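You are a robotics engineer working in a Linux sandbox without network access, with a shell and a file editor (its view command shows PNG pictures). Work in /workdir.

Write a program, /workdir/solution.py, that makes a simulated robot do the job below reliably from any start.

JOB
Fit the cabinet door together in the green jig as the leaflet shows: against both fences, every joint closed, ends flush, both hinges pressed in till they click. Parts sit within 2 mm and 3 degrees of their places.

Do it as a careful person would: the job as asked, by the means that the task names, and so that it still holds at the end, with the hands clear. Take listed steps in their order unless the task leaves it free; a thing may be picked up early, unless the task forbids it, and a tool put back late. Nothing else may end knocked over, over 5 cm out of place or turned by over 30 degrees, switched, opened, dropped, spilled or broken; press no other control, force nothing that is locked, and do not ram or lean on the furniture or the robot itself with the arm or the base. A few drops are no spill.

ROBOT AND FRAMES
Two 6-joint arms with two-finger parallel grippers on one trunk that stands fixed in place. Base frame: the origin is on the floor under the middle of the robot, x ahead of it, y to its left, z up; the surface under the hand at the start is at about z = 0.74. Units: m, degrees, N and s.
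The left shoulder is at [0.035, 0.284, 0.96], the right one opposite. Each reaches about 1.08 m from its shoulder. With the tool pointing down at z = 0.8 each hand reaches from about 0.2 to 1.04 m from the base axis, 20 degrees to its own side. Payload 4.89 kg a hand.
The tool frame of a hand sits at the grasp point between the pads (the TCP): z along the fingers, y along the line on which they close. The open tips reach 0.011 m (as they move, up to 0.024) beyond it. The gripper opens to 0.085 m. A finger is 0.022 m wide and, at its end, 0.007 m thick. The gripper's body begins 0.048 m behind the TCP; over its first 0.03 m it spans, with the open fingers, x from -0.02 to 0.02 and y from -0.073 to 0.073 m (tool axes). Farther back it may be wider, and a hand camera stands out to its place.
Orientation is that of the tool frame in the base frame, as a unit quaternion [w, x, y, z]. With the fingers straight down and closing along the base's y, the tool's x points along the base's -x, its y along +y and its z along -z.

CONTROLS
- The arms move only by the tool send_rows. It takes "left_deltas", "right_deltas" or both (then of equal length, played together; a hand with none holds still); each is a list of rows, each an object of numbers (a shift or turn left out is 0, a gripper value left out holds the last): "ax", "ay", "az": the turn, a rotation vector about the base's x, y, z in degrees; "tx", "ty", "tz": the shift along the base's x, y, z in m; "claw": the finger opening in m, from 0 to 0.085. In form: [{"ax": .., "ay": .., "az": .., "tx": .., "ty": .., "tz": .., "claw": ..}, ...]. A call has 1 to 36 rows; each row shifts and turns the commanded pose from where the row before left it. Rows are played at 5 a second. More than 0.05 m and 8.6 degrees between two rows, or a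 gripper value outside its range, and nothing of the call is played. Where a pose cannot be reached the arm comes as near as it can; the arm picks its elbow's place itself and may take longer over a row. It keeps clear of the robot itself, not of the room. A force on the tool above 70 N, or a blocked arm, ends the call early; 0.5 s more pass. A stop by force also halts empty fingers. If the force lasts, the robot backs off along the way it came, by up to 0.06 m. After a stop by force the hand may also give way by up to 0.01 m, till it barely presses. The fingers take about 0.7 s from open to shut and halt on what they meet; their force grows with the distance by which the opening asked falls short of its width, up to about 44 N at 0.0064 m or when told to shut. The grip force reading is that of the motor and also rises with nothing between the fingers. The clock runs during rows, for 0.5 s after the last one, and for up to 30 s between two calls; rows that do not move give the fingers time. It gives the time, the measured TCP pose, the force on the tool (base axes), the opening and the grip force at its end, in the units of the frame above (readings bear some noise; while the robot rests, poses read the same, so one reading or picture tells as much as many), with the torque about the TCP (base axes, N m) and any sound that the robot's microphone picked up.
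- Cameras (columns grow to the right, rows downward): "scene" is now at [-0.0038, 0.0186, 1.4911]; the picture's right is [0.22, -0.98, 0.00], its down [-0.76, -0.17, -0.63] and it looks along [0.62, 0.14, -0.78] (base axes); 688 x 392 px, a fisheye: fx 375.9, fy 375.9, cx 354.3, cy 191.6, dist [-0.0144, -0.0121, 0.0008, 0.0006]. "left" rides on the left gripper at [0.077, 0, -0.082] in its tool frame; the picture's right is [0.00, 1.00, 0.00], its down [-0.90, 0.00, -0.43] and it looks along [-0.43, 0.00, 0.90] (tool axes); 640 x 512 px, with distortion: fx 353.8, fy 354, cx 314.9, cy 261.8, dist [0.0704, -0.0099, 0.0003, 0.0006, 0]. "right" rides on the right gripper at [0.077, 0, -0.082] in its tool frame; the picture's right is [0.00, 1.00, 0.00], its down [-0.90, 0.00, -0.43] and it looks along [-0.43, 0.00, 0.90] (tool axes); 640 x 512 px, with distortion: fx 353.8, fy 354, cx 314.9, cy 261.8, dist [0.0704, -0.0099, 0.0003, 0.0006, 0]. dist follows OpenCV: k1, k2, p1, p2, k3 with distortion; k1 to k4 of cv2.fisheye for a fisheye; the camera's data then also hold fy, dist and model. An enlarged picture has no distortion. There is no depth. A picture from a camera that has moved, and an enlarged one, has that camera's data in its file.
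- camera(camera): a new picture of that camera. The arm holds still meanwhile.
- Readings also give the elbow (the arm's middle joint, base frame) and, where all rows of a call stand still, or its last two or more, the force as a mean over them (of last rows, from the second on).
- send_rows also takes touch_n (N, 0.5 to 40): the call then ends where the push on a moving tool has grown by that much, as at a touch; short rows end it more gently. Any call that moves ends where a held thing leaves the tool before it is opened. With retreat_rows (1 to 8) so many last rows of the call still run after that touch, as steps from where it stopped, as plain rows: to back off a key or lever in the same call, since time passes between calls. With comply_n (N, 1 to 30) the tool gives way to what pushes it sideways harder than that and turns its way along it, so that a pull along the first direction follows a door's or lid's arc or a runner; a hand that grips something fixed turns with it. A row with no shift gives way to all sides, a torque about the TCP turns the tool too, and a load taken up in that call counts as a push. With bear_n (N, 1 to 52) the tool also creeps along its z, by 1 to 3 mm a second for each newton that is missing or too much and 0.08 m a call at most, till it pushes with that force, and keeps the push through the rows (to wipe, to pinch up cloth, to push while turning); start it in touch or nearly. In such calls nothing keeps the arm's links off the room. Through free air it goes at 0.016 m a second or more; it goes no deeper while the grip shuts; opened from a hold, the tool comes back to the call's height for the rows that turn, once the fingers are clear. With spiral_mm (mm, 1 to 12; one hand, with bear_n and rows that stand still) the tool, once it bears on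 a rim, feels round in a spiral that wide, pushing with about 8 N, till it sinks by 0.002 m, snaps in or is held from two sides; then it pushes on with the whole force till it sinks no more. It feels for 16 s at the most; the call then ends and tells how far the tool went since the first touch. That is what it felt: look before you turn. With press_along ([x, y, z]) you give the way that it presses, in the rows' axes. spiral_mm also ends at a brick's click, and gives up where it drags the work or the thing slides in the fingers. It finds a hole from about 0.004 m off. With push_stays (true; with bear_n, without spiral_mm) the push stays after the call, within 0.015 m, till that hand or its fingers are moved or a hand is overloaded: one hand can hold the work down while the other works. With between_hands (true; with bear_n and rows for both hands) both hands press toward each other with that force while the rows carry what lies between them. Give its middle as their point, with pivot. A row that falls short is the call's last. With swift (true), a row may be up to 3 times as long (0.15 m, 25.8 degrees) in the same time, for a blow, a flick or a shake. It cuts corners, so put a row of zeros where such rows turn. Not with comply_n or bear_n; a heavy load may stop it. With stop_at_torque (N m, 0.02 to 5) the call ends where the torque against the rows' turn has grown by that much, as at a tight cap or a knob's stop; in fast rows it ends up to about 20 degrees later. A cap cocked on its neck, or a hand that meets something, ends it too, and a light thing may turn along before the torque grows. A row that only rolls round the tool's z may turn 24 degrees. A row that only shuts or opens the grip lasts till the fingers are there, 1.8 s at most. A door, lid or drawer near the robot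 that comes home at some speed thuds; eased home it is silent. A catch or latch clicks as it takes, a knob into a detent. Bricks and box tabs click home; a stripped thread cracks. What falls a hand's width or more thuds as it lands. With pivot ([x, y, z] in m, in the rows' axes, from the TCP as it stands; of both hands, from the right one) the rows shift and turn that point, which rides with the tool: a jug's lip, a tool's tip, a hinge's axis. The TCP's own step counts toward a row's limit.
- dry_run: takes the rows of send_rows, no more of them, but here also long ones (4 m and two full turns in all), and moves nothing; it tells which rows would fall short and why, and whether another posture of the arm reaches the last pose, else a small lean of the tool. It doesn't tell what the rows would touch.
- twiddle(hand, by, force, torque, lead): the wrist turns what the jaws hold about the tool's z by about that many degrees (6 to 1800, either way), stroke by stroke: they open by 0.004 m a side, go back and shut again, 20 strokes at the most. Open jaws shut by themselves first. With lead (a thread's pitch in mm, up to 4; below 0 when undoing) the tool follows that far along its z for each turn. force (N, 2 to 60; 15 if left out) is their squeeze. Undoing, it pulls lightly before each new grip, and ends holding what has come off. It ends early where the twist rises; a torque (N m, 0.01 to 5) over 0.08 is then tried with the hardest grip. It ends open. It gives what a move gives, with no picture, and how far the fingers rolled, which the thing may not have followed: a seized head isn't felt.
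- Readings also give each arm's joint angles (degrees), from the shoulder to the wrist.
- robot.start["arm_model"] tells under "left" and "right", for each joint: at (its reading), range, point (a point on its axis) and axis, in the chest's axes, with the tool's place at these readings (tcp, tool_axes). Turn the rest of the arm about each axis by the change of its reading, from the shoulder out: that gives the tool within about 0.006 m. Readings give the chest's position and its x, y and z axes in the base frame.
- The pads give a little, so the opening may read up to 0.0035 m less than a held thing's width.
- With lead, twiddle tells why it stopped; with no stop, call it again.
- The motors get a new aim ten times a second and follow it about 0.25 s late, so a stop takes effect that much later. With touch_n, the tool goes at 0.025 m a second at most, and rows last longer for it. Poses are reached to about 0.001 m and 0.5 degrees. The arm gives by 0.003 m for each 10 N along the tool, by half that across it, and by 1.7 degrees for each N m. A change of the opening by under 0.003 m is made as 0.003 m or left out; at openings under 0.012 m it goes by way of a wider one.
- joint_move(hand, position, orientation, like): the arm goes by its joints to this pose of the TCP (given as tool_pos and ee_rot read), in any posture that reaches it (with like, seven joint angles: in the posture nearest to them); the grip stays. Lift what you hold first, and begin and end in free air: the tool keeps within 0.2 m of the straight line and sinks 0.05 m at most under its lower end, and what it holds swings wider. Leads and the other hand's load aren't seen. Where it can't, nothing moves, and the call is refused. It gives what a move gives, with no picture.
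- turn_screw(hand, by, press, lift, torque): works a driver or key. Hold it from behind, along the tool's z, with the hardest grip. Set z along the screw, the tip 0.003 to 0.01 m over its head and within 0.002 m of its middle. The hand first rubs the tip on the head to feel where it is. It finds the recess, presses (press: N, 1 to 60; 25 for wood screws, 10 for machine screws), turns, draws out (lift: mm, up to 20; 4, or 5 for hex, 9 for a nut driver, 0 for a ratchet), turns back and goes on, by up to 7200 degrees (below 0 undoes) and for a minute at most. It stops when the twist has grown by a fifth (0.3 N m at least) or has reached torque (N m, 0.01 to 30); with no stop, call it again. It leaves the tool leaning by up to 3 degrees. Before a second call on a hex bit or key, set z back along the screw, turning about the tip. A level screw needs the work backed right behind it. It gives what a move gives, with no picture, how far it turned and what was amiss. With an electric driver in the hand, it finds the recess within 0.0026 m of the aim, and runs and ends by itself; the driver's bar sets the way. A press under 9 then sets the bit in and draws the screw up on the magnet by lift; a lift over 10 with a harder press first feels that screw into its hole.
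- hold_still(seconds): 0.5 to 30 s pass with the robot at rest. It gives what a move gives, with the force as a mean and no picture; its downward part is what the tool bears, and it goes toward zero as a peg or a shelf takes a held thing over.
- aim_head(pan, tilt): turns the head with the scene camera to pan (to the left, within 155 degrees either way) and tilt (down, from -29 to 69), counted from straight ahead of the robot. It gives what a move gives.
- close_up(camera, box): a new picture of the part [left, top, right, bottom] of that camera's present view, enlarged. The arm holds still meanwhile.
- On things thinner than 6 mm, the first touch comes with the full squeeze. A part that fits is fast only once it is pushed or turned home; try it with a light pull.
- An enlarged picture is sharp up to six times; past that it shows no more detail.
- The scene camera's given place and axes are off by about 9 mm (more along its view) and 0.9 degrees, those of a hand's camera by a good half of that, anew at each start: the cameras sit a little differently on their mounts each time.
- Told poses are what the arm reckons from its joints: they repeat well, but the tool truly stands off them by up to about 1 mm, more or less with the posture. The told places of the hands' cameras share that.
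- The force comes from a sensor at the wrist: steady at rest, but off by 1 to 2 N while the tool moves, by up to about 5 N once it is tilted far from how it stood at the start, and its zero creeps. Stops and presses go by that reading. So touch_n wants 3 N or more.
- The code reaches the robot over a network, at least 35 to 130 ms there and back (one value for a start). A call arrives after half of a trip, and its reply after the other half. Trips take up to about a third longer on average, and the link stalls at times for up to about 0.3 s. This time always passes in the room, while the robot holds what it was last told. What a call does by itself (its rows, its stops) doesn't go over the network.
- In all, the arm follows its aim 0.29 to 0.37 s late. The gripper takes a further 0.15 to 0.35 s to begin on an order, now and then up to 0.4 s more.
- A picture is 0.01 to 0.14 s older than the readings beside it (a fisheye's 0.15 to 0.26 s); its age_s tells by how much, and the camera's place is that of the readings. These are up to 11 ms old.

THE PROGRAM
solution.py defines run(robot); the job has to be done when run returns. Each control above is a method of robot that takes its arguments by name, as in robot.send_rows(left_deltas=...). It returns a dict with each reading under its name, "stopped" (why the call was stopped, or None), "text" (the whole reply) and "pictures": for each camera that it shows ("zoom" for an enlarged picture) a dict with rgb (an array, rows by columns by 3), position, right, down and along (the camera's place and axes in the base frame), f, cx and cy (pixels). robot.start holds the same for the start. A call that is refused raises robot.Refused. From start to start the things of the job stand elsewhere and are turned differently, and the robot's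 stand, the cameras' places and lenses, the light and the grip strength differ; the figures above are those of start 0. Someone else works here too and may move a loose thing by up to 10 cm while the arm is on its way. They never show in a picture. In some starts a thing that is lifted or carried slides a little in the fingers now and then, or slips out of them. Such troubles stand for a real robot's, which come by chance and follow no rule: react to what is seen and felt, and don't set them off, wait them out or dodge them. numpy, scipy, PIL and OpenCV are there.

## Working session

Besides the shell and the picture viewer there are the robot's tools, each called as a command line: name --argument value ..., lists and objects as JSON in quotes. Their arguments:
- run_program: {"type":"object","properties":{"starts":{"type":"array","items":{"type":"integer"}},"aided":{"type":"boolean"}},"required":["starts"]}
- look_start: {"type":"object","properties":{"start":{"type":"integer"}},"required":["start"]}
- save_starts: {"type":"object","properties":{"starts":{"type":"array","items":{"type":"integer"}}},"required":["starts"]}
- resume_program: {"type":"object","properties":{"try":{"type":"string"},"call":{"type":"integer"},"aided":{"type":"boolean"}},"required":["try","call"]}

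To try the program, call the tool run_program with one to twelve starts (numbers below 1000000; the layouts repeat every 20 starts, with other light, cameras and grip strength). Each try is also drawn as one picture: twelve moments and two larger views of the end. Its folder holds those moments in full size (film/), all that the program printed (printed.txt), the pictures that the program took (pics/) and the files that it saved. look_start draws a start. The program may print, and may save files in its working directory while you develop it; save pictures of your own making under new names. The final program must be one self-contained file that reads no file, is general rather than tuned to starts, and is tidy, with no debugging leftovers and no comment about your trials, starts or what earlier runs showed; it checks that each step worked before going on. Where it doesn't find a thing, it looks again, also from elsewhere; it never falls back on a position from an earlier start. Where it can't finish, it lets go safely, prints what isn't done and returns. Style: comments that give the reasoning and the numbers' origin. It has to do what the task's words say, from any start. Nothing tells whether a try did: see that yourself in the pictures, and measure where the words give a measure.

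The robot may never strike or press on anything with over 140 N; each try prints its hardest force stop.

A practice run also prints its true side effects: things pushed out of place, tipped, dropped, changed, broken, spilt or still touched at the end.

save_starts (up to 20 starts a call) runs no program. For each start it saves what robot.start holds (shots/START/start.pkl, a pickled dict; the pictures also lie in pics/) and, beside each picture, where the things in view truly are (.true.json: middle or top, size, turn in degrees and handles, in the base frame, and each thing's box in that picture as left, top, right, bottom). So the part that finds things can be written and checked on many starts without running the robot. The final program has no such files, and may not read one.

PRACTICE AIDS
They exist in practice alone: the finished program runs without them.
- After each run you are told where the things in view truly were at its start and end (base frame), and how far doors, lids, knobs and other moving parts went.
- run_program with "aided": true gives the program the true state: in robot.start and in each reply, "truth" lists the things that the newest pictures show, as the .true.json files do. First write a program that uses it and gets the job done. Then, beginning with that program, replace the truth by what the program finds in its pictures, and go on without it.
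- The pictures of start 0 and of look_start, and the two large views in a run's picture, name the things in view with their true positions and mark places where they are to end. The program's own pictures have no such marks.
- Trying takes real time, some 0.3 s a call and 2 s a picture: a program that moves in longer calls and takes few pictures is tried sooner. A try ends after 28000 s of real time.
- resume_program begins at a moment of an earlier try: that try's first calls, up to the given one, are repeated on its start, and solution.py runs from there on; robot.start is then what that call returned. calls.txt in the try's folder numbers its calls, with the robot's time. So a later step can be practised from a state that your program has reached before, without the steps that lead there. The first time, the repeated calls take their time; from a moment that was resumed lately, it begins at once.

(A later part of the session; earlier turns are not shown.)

```bash
cd /workdir; ls; ls dev; wc -l dev/p*.py
```

```text
dev
pics
runs
shots
solution.py
start0
build.sh
cal0.pkl
cal14.pkl
cam.py
d_collect.py
d_fine.py
d_run.py
ds.py
e1.py
e2.py
e3.py
ed.py
log.sh
logs.sh
lv.py
mont.py
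p1_geometry.py
p2_vision.py
p3_arm.py
p4_bench.py
p5_wood.py
p6_panel.py
p7_hinge.py
p8_job.py
res.sh
resume.txt
sol.py
t1.py
t2.py
t3.py
t4.py
t5.py
t6.py
t7.py
t8.py
t9.py
xlib.py
   246 dev/p1_geometry.py
   364 dev/p2_vision.py
   242 dev/p3_arm.py
   170 dev/p4_bench.py
   269 dev/p5_wood.py
   315 dev/p6_panel.py
   249 dev/p7_hinge.py
    44 dev/p8_job.py
  1899 total
```

```bash
cd /workdir/dev; cat p1_geometry.py p2_vision.py
```

```text
"""Fits the cabinet door together in the green jig, in the order of the leaflet.

Every part is located by fitting its known outline to the hand cameras' pictures. It is carried
to a spot just short of its place, set down, and slid home while it lies flat, because the
tongues have only half a millimetre of play in their grooves. Each step is measured afterwards
and repeated from wherever the part then is.

Units are metres, degrees and newtons. A pose is a 4 x 4 matrix in the base frame.
"""
import functools
import itertools

import cv2
import numpy as np
from numpy.linalg import inv, norm
from scipy import ndimage
from scipy.optimize import least_squares
from scipy.spatial.transform import Rotation

MM = 0.001


class Trouble(Exception):
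    """A step did not come out as planned; whoever catches this looks again or gives up."""


class Missing(Trouble):
    def __init__(self, name):
        super().__init__(f"the {name} is nowhere to be seen")


class Dropped(Trouble):
    def __init__(self, tool):
        super().__init__("a part slipped out of the fingers")
        self.point = tool[:3, 3]


# ---------------------------------------------------------------------------------------------
# Poses
# ---------------------------------------------------------------------------------------------

def shift(x=0.0, y=0.0, z=0.0):
    pose = np.eye(4)
    pose[:3, 3] = x, y, z
    return pose


def turn(axis, degrees):
    i, j = {"x": (1, 2), "y": (2, 0), "z": (0, 1)}[axis]
    c, s = np.cos(np.radians(degrees)), np.sin(np.radians(degrees))
    pose = np.eye(4)
    pose[i, i], pose[i, j], pose[j, i], pose[j, j] = c, -s, s, c
    return pose


def nudged(pose, change):
    """The pose shifted by change[:3] and turned about its own origin by the vector change[3:]."""
    new = pose.copy()
    new[:3, :3] = Rotation.from_rotvec(change[3:], degrees=True).as_matrix() @ pose[:3, :3]
    new[:3, 3] += change[:3]
    return new


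def apply(pose, points):
    return np.asarray(points, float) @ pose[:3, :3].T + pose[:3, 3]


def unit(vectors):
    return vectors / (norm(vectors, axis=-1, keepdims=True) + 1e-12)


def dot(a, b):
    return (a * b).sum(-1)


def yaw_of(pose):
    return np.degrees(np.arctan2(pose[1, 0], pose[0, 0]))


def tilt_of(pose):
    return np.degrees(np.arccos(np.clip(pose[2, 2], -1, 1)))


def turn_between(a, b):
    """The rotation vector, in base axes, that turns pose a into pose b."""
    return Rotation.from_matrix(b[:3, :3] @ a[:3, :3].T).as_rotvec(degrees=True)


def apart(a, b):
    return norm(a[:3, 3] - b[:3, 3])


# ---------------------------------------------------------------------------------------------
# The things of the job. Sizes were measured on rectified close-ups and by touch.
# ---------------------------------------------------------------------------------------------

def rectangle(x0, x1, y0, y1):
    return np.array([[x0, y0], [x1, y0], [x1, y1], [x0, y1]], float)


def circle(x, y, radius, sides=16):
    angles = (np.arange(sides) + 0.5) * 2 * np.pi / sides
    return np.c_[x + radius * np.cos(angles), y + radius * np.sin(angles)]


class Shape:
    """A thing made of convex prisms (outline, bottom, top; in mm), with points along its edges.

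    `tone` names the picture channel in which the thing is brighter than its surroundings.
    Of a `flat` thing the edges of the upper faces are used, of any other its silhouette.
    """

    def __init__(self, name, prisms, tone, flat=True, holes=(), spacing=4.0):
        self.name, self.tone, self.flat = name, tone, flat
        self.solids, rows = [], []
        up = np.array([0.0, 0.0, 1.0])

        def add(start, end, face_a, face_b):
            count = max(1, round(norm(end - start) / spacing))
            for along in (np.arange(count) + 0.5) / count:
                rows.append([(start + along * (end - start)) * MM, unit(end - start), face_a, face_b])

        for outline, bottom, top in list(prisms) + [(hole[::-1], None, z) for hole, z in holes]:
            corners = np.c_[outline, np.zeros(len(outline))]
            nexts = np.roll(corners, -1, axis=0)
            sides = np.cross(unit(nexts - corners), up)
            for k, (start, end) in enumerate(zip(corners, nexts)):
                add(start + top * up, end + top * up, up, sides[k])
                if not flat:
                    add(start + bottom * up, end + bottom * up, -up, sides[k])
                    add(start + bottom * up, start + top * up, sides[k - 1], sides[k])
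            if bottom is not None:
                self.solids.append((np.vstack([sides, up, -up]),
                                    np.r_[dot(sides, corners), top, -bottom] * MM))
        self.points, self.tangents, self.face_a, self.face_b = np.array(rows).transpose(1, 0, 2)
        self.skeleton = np.vstack([self.points] + [np.c_[outline, np.full(len(outline), z)] * MM
                                                   for outline, *heights in prisms for z in heights])
        self.radius = norm(self.points, axis=1).max()
        self.size = np.ptp(self.points, axis=0)
        self.middle = self.points.min(0) + self.size / 2

    def distance(self, pose, points):
        """How far the points lie outside the thing; negative inside."""
        local = apply(inv(pose), points)
        return np.min([(local @ normals.T - offsets).max(1) for normals, offsets in self.solids], 0)

    def hides(self, pose, points, eye, margin):
        """Which points the thing, grown by the margin, covers as seen from the eye."""
        local = apply(inv(pose), points)
        sight = apply(inv(pose), eye) - local
        hidden = np.zeros(len(local), bool)
        for normals, offsets in self.solids:
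            rate = sight @ normals.T + 1e-12
            crossing = (offsets + margin - local @ normals.T) / rate
            hidden |= (np.where(rate < 0, crossing, 0).max(1).clip(0)
                       < np.where(rate > 0, crossing, 1).min(1).clip(None, 1))
        return hidden

    def edges(self, pose, eye, others=()):
        """Points, directions and outward directions of the edges that show from the eye."""
        sight = apply(inv(pose), eye) - self.points
        sees_a, sees_b = dot(sight, self.face_a) > 0, dot(sight, self.face_b) > 0
        use = sees_a if self.flat else sees_a != sees_b
        outward = self.face_b if self.flat else self.face_a + self.face_b
        points = apply(pose, self.points[use])
        free = ~self.hides(pose, points, eye, -0.1 * MM)
        for shape, other_pose in others:
            free &= ~shape.hides(other_pose, points, eye, 2 * MM)
        axes = pose[:3, :3].T
        return points[free], self.tangents[use][free] @ axes, outward[use][free] @ axes


# The jig's frame lies on the green board between the two white pads: x points to the long
# fence (115 mm away), y to the short one (165 mm away).
TABLE_GUESS = 0.74  # from the task; replaced by a touch on the board
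BOARD_HEIGHT = 12 * MM
PAD_HEIGHT = 6.4 * MM
PADS = Shape("pads", [(rectangle(-42, 42, y - 28, y + 28), 0, 6.4) for y in (-70, 70)], "pale")
FENCES = Shape("fences", [(rectangle(115, 135, -185, 185), 0, 12),
                          (rectangle(-99, 115, 165, 185), 0, 12)], "pale")
BOARD = Shape("board on the table", [(rectangle(-145, 135, -185, 185), -12, 0),
                                     (rectangle(-900, 900, -900, 900), -99, -12)], "pale", spacing=100)

# Stiles and rails: the origin is in the middle of the underside, x runs along the length, and
# the (only) groove faces -y. Grooves are 10 mm deep and span the heights 6 to 13 mm; tenons
# stand out by 9 mm and are cut back wherever a groove runs out.
THICKNESS = 19 * MM
STILE_BODY = (rectangle(-165, 165, -28, 28), 0, 19)
RAIL_BODY = (rectangle(-59, 59, -25, 25), 0, 19)
BORES = [(circle(x, 6, 17.8, 24), 19) for x in (-100, 100)]
BORED_STILE = Shape("bored stile", [STILE_BODY], "pale", holes=BORES)
PLAIN_STILE = Shape("plain stile", [STILE_BODY], "pale")
END_RAIL = Shape("end rail", [RAIL_BODY, (rectangle(-68, 68, -15, 25), 6.5, 12.5)], "pale",
                 spacing=3)
MIDDLE_RAIL = Shape("middle rail", [RAIL_BODY, (rectangle(-68, 68, -15, 15), 6.5, 12.5)], "pale",
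                    spacing=3)
STILE_ON_EDGE = Shape("stile on edge", [(rectangle(-165, 165, -9.5, 9.5), 0, 56)], "pale", flat=False)
RAIL_ON_EDGE = Shape("rail on edge", [(rectangle(-59, 59, -9.5, 9.5), 0, 50), (rectangle(-68, 68, -3, 3), 10, 40)],
                     "pale", flat=False)

# A panel has the same kind of frame. In the rack it stands on a long edge, 8 mm over the table.
PANEL_BODY = (rectangle(-67, 67, -53, 53), 0, 6)
PANEL = Shape("panel", [PANEL_BODY], "red", flat=False)
IN_RACK = shift(z=61 * MM) @ turn("x", 90)
RACK = Shape("rack", [(rectangle(-50, 50, -60, 60), 0, 34)], "pale")
HOLDER = Shape("hinge holder", [(rectangle(-95, 95, -26, 26), 0, 22)], "pale")

# A hinge: the origin is the middle of the cup at the flange's underside, z runs up the arm,
# and the arm stands on the +y side.
HINGE_ARM = np.array([[-7.5, 6], [7.5, 6], [8.7, 7.2], [8.7, 19.8],
                      [7.5, 21], [-7.5, 21], [-8.7, 19.8], [-8.7, 7.2]])
HINGE = Shape("hinge", [(HINGE_ARM, 12, 71), (rectangle(-7, 7, -1, 13), 1.5, 14),
                        (rectangle(-32, 32, -17.1, 3.7), 0, 1.5), (circle(0, 0, 17.8), -11.2, 1.5),
                        (circle(-24.5, -9.5, 4.1, 8), -10.5, 0), (circle(24.5, -9.5, 4.1, 8), -10.5, 0)],
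              "metal", flat=False, spacing=3)
FLANGE = Shape("flange with its screws", [(rectangle(-32, 32, -17.1, 3.7), 0, 1.2), (circle(0, 0, 18.2, 24), 0, 1.5),
                                          (circle(-24.5, -9.5, 3.7), 0, 1.8), (circle(24.5, -9.5, 3.7), 0, 1.8),
                                          (HINGE_ARM, 2, 71)], "metal", spacing=1.5)
CUP_DEPTH = 11.5 * MM
ARM_AXIS = 13.5 * MM


def tip_reach(opening):
    """How far the fingertips stand beyond the TCP: they swing on links 57 mm long."""
    return 24 * MM - 57.15 * MM + np.sqrt((57.15 * MM) ** 2 - (opening / 2 - 5.5 * MM) ** 2)


@functools.lru_cache(maxsize=None)
def fingers(opening):
    """Both fingers in the tool frame: thin tip, backed pad and knuckle."""
    gap, tip = opening / 2 / MM, tip_reach(opening) / MM
    prisms = []
    for side in (-1, 1):
        for half_width, inner, outer, start, end in ((11, 0, 6.5, 38, 0), (8, 0, 13, 40, 6),
                                                     (16, -2, 33, 60, 38)):
            y0, y1 = sorted((side * (gap + inner), side * (gap + outer)))
            prisms.append((rectangle(-half_width, half_width, y0, y1), tip - start, tip - end))
    return Shape("fingers", prisms, "metal", flat=False, spacing=8)


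# The rest of the hand in the tool frame: linkage, body, camera and the box opposite to it.
PALM = Shape("palm", [(rectangle(-20, 20, -73, 73), -92, -52), (circle(0, 0, 42), -200, -92),
                      (rectangle(38, 100, -18, 18), -120, -80), (rectangle(-57, -30, -18, 18), -122, -80)],
             "metal", flat=False, spacing=20)


# ---------------------------------------------------------------------------------------------
# Seeing
# ---------------------------------------------------------------------------------------------

# The step in each tone that counts as half an edge: a few times the cameras' grain.
FAINT = {"pale": 0.15, "red": 0.04, "metal": 0.08}

# How freely a fit may move a pose (m along and degrees about the base's axes).
ON_SURFACE = np.array([0.01, 0.01, 1e-6, 1e-3, 1e-3, 10.0])
ANY_WAY = np.array([0.01, 0.01, 0.01, 10.0, 10.0, 10.0])


class View:
    """A hand camera's picture with its geometry; `mount` corrects the camera's told place."""

    def __init__(self, picture, mount, tool, opening):
        self.rgb = picture["rgb"]
        self.focal = np.array([picture["f"], picture.get("fy", picture["f"])])
        self.centre = np.array([picture["cx"], picture["cy"]])
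        self.distortion = np.array(picture.get("dist", np.zeros(5)), float)
        self.told = shift(*picture["position"])
        axes = np.array([picture["right"], picture["down"], picture["along"]]).T
        self.told[:3, :3] = Rotation.from_matrix(axes).as_matrix()
        self.pose = self.told @ mount
        self.tool = tool
        self.slopes = {}
        self.clear = self._mask_fingers(opening)

    @property
    def eye(self):
        return self.pose[:3, 3]

    def project(self, points):
        local = (np.asarray(points) - self.eye) @ self.pose[:3, :3]
        # The lens model only holds inside the picture, so far-off rays are kept just outside it.
        x, y = np.moveaxis((local[..., :2] / local[..., 2:].clip(1e-3)).clip(-1.5, 1.5), -1, 0)
        k1, k2, p1, p2, k3 = self.distortion
        r2 = x * x + y * y
        radial = 1 + r2 * (k1 + r2 * (k2 + r2 * k3))
        return np.stack([x * radial + 2 * p1 * x * y + p2 * (r2 + 2 * x * x),
                         y * radial + p1 * (r2 + 2 * y * y) + 2 * p2 * x * y], -1) * self.focal + self.centre

    def _mask_fingers(self, opening):
        mask = np.zeros(self.rgb.shape[:2], np.uint8)
        mask[4:-4, 4:-4] = 1
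        points = fingers(opening).points
        for side in (-1, 1):
            grown = points[side * points[:, 1] > 0, None] + 2 * MM * np.r_[np.eye(3), -np.eye(3)]
            pixels = self.project(apply(self.tool, grown.reshape(-1, 3)))
            cv2.fillConvexPoly(mask, cv2.convexHull(pixels.astype(np.int32)), 0)
        return mask

    def sample(self, image, pixels):
        grid = np.asarray(pixels, np.float32)
        values = cv2.remap(image, grid.reshape(len(grid), -1, 2), None, cv2.INTER_LINEAR)
        return values.reshape(grid.shape[:-1] + image.shape[2:])

    def shows(self, points):
        return self.sample(self.clear, self.project(points)) > 0 if len(points) else np.zeros(0, bool)

    def slope(self, tone):
        if tone not in self.slopes:
            self.slopes[tone] = edge_steps(self.rgb, tone, 1.0)
        return self.slopes[tone]

    def outline(self, shape, pose, others=()):
        """The thing's edge points in this picture, and the outward normals there."""
        points, tangents, outwards = shape.edges(pose, self.eye, others)
        seen = self.shows(points)
        points, tangents, outwards = points[seen], tangents[seen], outwards[seen]
        pixels = self.project(points)
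        normals = unit(self.project(points + 1e-4 * tangents) - pixels)[:, ::-1] * [1, -1]
        return points, normals * np.sign(dot(normals, self.project(points + 1e-4 * outwards) - pixels))[:, None]


def edge_steps(rgb, tone, blur):
    """The gradient of a tone, scaled to the relative height of the step that would cause it.

    Being relative, it does not depend on exposure or colour cast. Pale wood is the only thing
    that is bright in all three channels; the panels are redder than all around them.
    """
    smooth = cv2.GaussianBlur(rgb.astype(np.float32), (0, 0), blur) + 10
    if tone == "red":
        level = (smooth[..., 0] - smooth[..., 1]) / (smooth[..., 0] + smooth[..., 1])
< truncated lines 331-335 >
... blur / scale[..., None])


def find_edges(view, shape, pose, reach, others=()):
    """For each edge point of the thing, the likeliest edge in the picture within reach of it.

    Gives the points, their normals, the pixels found, the edges' strengths (0 to 1) and the
    size of a pixel at each point.
    """
    points, normals = view.outline(shape, pose, others)
    pixel = norm(points - view.eye, axis=1) / view.focal[0]
    if not len(points):
        return points, normals, normals, pixel, pixel
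    steps = np.linspace(-1, 1, 25)
    span = np.maximum(reach / pixel, 2.0)
    pixels = view.project(points)
    line = pixels[:, None] + (span[:, None] * steps)[..., None] * normals[:, None]
    beside = normals[:, None, ::-1] * [1.5, -1.5]
    slope = sum(view.sample(view.slope(shape.tone), line + k * beside) for k in (-1, 0, 1)) / 3
    fall = -dot(slope, normals[:, None])
    fall = np.abs(fall) if shape.tone == "metal" else fall.clip(0)
    strength = fall ** 2 / (dot(slope, slope) + FAINT[shape.tone] ** 2)
    peak = (fall[:, 1:-1] >= fall[:, :-2]) & (fall[:, 1:-1] > fall[:, 2:])
    best = (peak * (strength * (1 - 0.5 * steps ** 2))[:, 1:-1]).argmax(1) + 1
    rows = np.arange(len(points))
    # The top of a parabola through the fall one pixel before and after places the edge finely.
    before, after = (np.abs(dot(view.sample(view.slope(shape.tone), line[rows, best] + k * normals), normals))
                     for k in (-1, 1))
    here = np.abs(dot(view.sample(view.slope(shape.tone), line[rows, best]), normals))
    fine = (0.5 * (after - before) / (2 * here - before - after).clip(1e-6)).clip(-0.6, 0.6)
    return (points, normals, line[rows, best] + fine[:, None] * normals,
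            strength[rows, best] * peak[rows, best - 1], pixel)


def fit(views, shape, pose, freedom=ON_SURFACE, others=(), reaches=(5 * MM, 3 * MM, 2 * MM, 2 * MM)):
    """The pose near the given one at which the thing's edges lie on those of the pictures."""
    moved = np.zeros(6)
    probes = np.diag([1e-4] * 3 + [1e-2] * 3)
    for reach in reaches:
        gaps, rates, weights = [], [], []
        for view in views:
            points, normals, found, strength, pixel = find_edges(view, shape, pose, reach, others)
            pixels, local = view.project(points), apply(inv(pose), points)
            gaps.append(dot(found - pixels, normals) * pixel)
            rates.append(np.array([dot(view.project(apply(nudged(pose, probe), local)) - pixels, normals)
                                   * pixel / probe.sum() for probe in probes]).T)
            weights.append(strength)
        gaps, rates, weights = np.concatenate(gaps), np.vstack(rates) * freedom, np.concatenate(weights)
        step = np.zeros(6)
        for width in reach * np.array([1.5, 1.0, 0.6, 0.6]):
            # Least squares that trusts an edge less the farther it lies from the rest's consensus.
            trust = weights / (1 + ((gaps - rates @ step) / width) ** 2) ** 2 / min(reach, 2 * MM) ** 2
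            step = np.linalg.solve(rates.T @ (rates * trust[:, None]) + np.eye(6),
                                   rates.T @ (gaps * trust) - moved)
        moved += step
        pose = nudged(pose, step * freedom)
    return pose


def support(views, shape, pose, others=(), within=1.0 * MM):
    """Edge points in the thing's own frame, and how well the pictures bear each out (0 to 1)."""
    places, marks = [], []
    for view in views:
        points, normals, found, strength, pixel = find_edges(view, shape, pose, 1.5 * within, others)
        gap = dot(found - view.project(points), normals) / np.maximum(within / pixel, 1.3)
        places.append(apply(inv(pose), points))
        marks.append(strength * np.exp(-0.5 * gap ** 4))
    return np.vstack(places), np.concatenate(marks)


def belief(views, shape, pose, others=()):
    """The support averaged side by side, so that a long thing's short ends count in full."""
    places, marks = support(views, shape, pose, others)
    places = (places - shape.middle) / shape.size.clip(0.04)
    sides = np.c_[places, -places].argmax(1)
    means = [marks[sides == side].mean() for side in range(6) if (sides == side).sum() >= 5]
    return np.sum(means) / max(len(means), 2)


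def likeliest(views, shape, poses, others=()):
    return max(((belief(views, shape, pose, others), pose) for pose in poses), key=lambda pair: pair[0])


def search(views, shape, rests, centre, radius, yaws, cell, count):
    """The likeliest poses of a thing that lies in one of its rests within radius of a point.

    The pictures are rectified to the height of each edge point. Trying all places at once then
    comes down to adding up shifted maps of edge direction.
    """
    inner, rim = int(radius / cell) + 1, int(shape.radius / cell) + 2
    ticks = np.arange(-inner - rim, inner + rim + 1) * cell
    plane = np.stack(np.meshgrid(centre[0] + ticks, centre[1] + ticks, [0.0]), -1)[:, :, 0]
    # Metal may be brighter or darker than its ground; doubling the angles drops the sign.
    power = 2 if shape.tone == "metal" else 1
    base = apply(rests[0], shape.points[0])[2]
    maps = {}

    def directions(view, level):
        if (view, level) not in maps:
            pixels = view.project(plane + [0, 0, base + level * cell])
            blur = 0.4 * cell * view.focal[0] / abs(view.eye[2] - base)
            flat = view.sample(cv2.GaussianBlur(view.rgb, (0, 0), blur), pixels)
            steps = edge_steps(flat, shape.tone, 0.8) @ [1, 1j]
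            field = (steps / np.sqrt(np.abs(steps) ** 2 + (2 * FAINT[shape.tone]) ** 2)) ** power
            field *= cv2.erode(view.sample(view.clear, pixels), np.ones((5, 5)))
            maps[view, level] = field.astype(np.complex64)
        return maps[view, level]

    size = 2 * inner + 1
    peaks = []
    for rest, yaw in itertools.product(rests, yaws):
        pose = shift(*centre[:2]) @ turn("z", yaw) @ rest
        total, used = np.zeros((size, size), np.complex64), 1e-9
        for view in views:
            edges = shape.edges(pose, view.eye)
            points, tangents, outwards = (part[::len(edges[0]) // 70 + 1] for part in edges)
            across = np.cross(tangents, points - view.eye)
            inward = unit(across[:, :2] * -np.sign(dot(across, outwards))[:, None]) @ [1, -1j]
            cells = np.round((points - [centre[0], centre[1], base]) / cell).astype(int) + [rim, rim, 0]
            for (i, j, level), weight in zip(cells, (inward ** power).astype(np.complex64)):
                total += directions(view, level)[j:j + size, i:i + size] * weight
            used += len(points)
        score = total.real / used
        tops = np.argwhere(score == ndimage.maximum_filter(score, 9))
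        for j, i in tops[np.argsort(-score[tuple(tops.T)])[:count]]:
            peaks.append((score[j, i], shift((i - inner) * cell, (j - inner) * cell) @ pose))
    chosen = []
    for _, pose in sorted(peaks, key=lambda peak: -peak[0]):
        if all(apart(pose, other) > 4 * cell or norm(turn_between(pose, other)) > 15 for other in chosen):
            chosen.append(pose)
            if len(chosen) == count:
                break
    return chosen


def detect(views, shape, rests, centre, radius, yaws, others=(), count=6, cell=3 * MM):
    """Fitted poses with their beliefs, the best first, and no two of them in one spot."""
    poses = [fit(views, shape, pose, others=others)
             for pose in search(views, shape, rests, centre, radius, yaws, cell, count)]
    found = []
    for mark, pose in sorted(((belief(views, shape, pose, others), pose) for pose in poses),
                             key=lambda pair: -pair[0]):
        middle = apply(pose, shape.middle)
        if all((np.abs(apply(inv(other), middle) - shape.middle) > shape.size.clip(0.06) / 2).any()
               for _, other in found):
            found.append((mark, pose))
    return found


def paleness(view, points):
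    return view.sample(view.rgb.astype(np.float32), view.project(points)).min(-1)


def rail_grooves(view, pose):
    """Whether the -y and the +y side of a rail is grooved; None if the picture cannot tell.

    Beside a groove the tenon is cut back, so the ground shows there in place of pale wood.
    """
    grooved = []
    for side in (-1, 1):
        shares = []
        for end in (-1, 1):
            patch = np.array([[end * x, side * y, 12.5] for x in (64, 65, 66) for y in (19, 20.5, 22)]) * MM
            points = apply(pose, patch)
            beyond = points + 0.03 * unit(points - view.eye)
            if view.shows(points).all() and not MIDDLE_RAIL.hides(pose, beyond, view.eye, 0.5 * MM).any():
                tenon = paleness(view, apply(pose, patch * [1, 0.4, 1])).mean()
                ground = paleness(view, apply(pose, patch + [end * 8 * MM, 0, 0])).mean()
                if tenon > 1.3 * ground:
                    shares.append((paleness(view, points).mean() - ground) / (tenon - ground))
        if not shares or 0.4 < np.mean(shares) < 0.6:
            return None
        grooved.append(np.mean(shares) < 0.5)
    return grooved


def banding(view, pose, side):
    """How strongly a stile's long face is striped: a groove shows as bands, a plain face is even."""
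    points = apply(pose, np.array([[[x, side * 28, z] for z in np.arange(3.5, 16)]
                                   for x in range(-60, 61, 4)]) * MM)
    seen = view.shows(points.reshape(-1, 3)).reshape(points.shape[:2]).all(1)
    if seen.sum() < 8:
        raise Trouble("the stile's edge is not in view")
    profile = np.median(np.log(paleness(view, points[seen]) + 10), axis=0)
    return np.abs(np.diff(profile, 2)).sum()


def red_sheets(view, known):
    """Poses at which a panel would fill a red patch of the picture. Patches are taken both whole
    and less the panels at the known poses, which may adjoin or lie under the one sought."""
    rgb = cv2.GaussianBlur(view.rgb.astype(np.float32), (0, 0), 1.2) + 10
    redness = (rgb[..., 0] - rgb[..., 1]) / (rgb[..., 0] + rgb[..., 1])
    whole = ((redness > np.median(redness[redness > 0]) + 0.085) & (view.clear > 0)).astype(np.uint8)
    rest = whole.copy()
    for pose in known:
        cv2.fillConvexPoly(rest, cv2.convexHull(view.project(apply(pose, PANEL.skeleton)).astype(np.int32)), 0)
    corners = np.c_[PANEL_BODY[0], np.zeros(4)] * MM
    poses = []
    for mask in (rest, whole)[:1 + bool(known)]:
        mask = cv2.morphologyEx(mask, cv2.MORPH_OPEN, np.ones((5, 5)))
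        for patch in cv2.findContours(mask, cv2.RETR_EXTERNAL, cv2.CHAIN_APPROX_SIMPLE)[0]:
            hull = cv2.convexHull(patch)
            if cv2.contourArea(patch) < 2000 or len(hull) < 4:
                continue
            lens = np.array([[view.focal[0], 0, view.centre[0]], [0, view.focal[1], view.centre[1]], [0, 0, 1]])
            quad = cv2.approxPolyN(hull, 4).reshape(4, 2).astype(float)
            for first in (0, 1):
                _, turns, places, _ = cv2.solvePnPGeneric(corners, np.roll(quad, first, axis=0), lens, view.distortion,
                                                          flags=cv2.SOLVEPNP_IPPE)
                poses += [view.pose @ nudged(np.eye(4), np.r_[place.ravel(), np.degrees(swing.ravel())]) @ shift(z=-3 * MM)
                          for swing, place in zip(turns, places) if np.isfinite(swing).all()]
    return poses


def glints(view, centre, radius):
    """Spots where bare metal shines, the brightest first. Metal mostly mirrors the brown table,
    but its curved parts show small highlights that are far bluer than table or wood."""
    cell = 2 * MM
    rgb = cv2.GaussianBlur(view.rgb.astype(np.float32), (0, 0), 0.8) + 5
    brown = (view.clear > 0) & (rgb[..., 0] > rgb[..., 1])
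    if not brown.any():
        return []
    red, green, blue = np.moveaxis(rgb / np.median(rgb[brown], axis=0), -1, 0)
    small = blue - cv2.morphologyEx(blue, cv2.MORPH_OPEN, np.ones((15, 15)))
    shine = (blue > 1.12 * red) & (green < 1.5 * red) & (blue > 1.1) & (small > 0.35) & (view.clear > 0)
    ticks = np.arange(-radius, radius, cell)
    plane = np.stack(np.meshgrid(centre[0] + ticks, centre[1] + ticks, [centre[2]]), -1)[:, :, 0]
    share = cv2.GaussianBlur(view.sample(shine.astype(np.float32), view.project(plane)), (0, 0), 8)
    # Highlights cover 7 to 35 % of a hinge's surroundings, and 1 % of a nail's.
    tops = np.argwhere((share == ndimage.maximum_filter(share, 31)) & (share > 0.025))
    return [plane[tuple(top)] for top in sorted(tops, key=lambda top: -share[tuple(top)])]


def find_green_board(picture):
    """The jig's pose, to a few centimetres, from a picture of the head camera; or None."""
    rgb = cv2.GaussianBlur(picture["rgb"].astype(np.float32), (0, 0), 1.5) + 5
    green = (rgb[..., 1] > 1.25 * rgb[..., 0]) & (rgb[..., 1] > 0.98 * rgb[..., 2])
    labels, count = ndimage.label(ndimage.binary_opening(green, iterations=2))
    lens = np.array([[picture["f"], 0, picture["cx"]], [0, picture["fy"], picture["cy"]], [0, 0, 1]])
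    eye, height = np.array(picture["position"]), TABLE_GUESS + BOARD_HEIGHT
    for label in range(1, count + 1):
        pixels = np.argwhere(labels == label)[:, None, ::-1].astype(float)
        rays = cv2.fisheye.undistortPoints(pixels.copy(), lens, np.array(picture["dist"], float))[:, 0]
        rays = np.c_[rays, np.ones(len(rays))] @ [picture["right"], picture["down"], picture["along"]]
        places = eye + rays * (height - eye[2]) / rays[:, 2:]
        middle, size, angle = cv2.minAreaRect(places[:, :2].astype(np.float32))
        # Inside its fences the board measures 0.26 by 0.35 m, and its middle is 15 and 10 mm
        # off the jig's origin.
        if np.allclose(sorted(size), (0.26, 0.35), atol=0.05):
            return shift(*middle, height) @ turn("z", (angle + 45) % 90 - 45) @ shift(15 * MM, 10 * MM)
    return None


def calibrate(views, sightings, jig):
    """The camera's mount error and the jig's pose that explain the pads in all the views."""
    edges = [find_edges(view, PADS, pose, 1.5 * MM) for view, pose in zip(views, sightings)]
    # The task gives the mount errors as some 5 mm (more along the view) and half a degree.
    spread = np.array([0.005, 0.005, 0.01, 0.5, 0.5, 0.5, 1.0, 1.0, 1.0, 100.0])

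    def unpack(x):
        x = x * spread
        return nudged(np.eye(4), x[:6]), nudged(jig, np.r_[x[6:9], 0, 0, x[9]])

    def misses(x):
        mount, pose = unpack(x)
        parts = [x]
        for view, sighting, (points, normals, found, strength, _) in zip(views, sightings, edges):
            view.pose = view.told @ mount
            parts.append(dot(view.project(apply(pose @ inv(sighting), points)) - found, normals) * strength)
        return np.concatenate(parts)

    rough = least_squares(misses, np.zeros(10), x_scale="jac")
    best = least_squares(misses, rough.x, loss="soft_l1", f_scale=0.5, x_scale="jac")
    return *unpack(best.x), np.median(np.abs(misses(best.x)))
```

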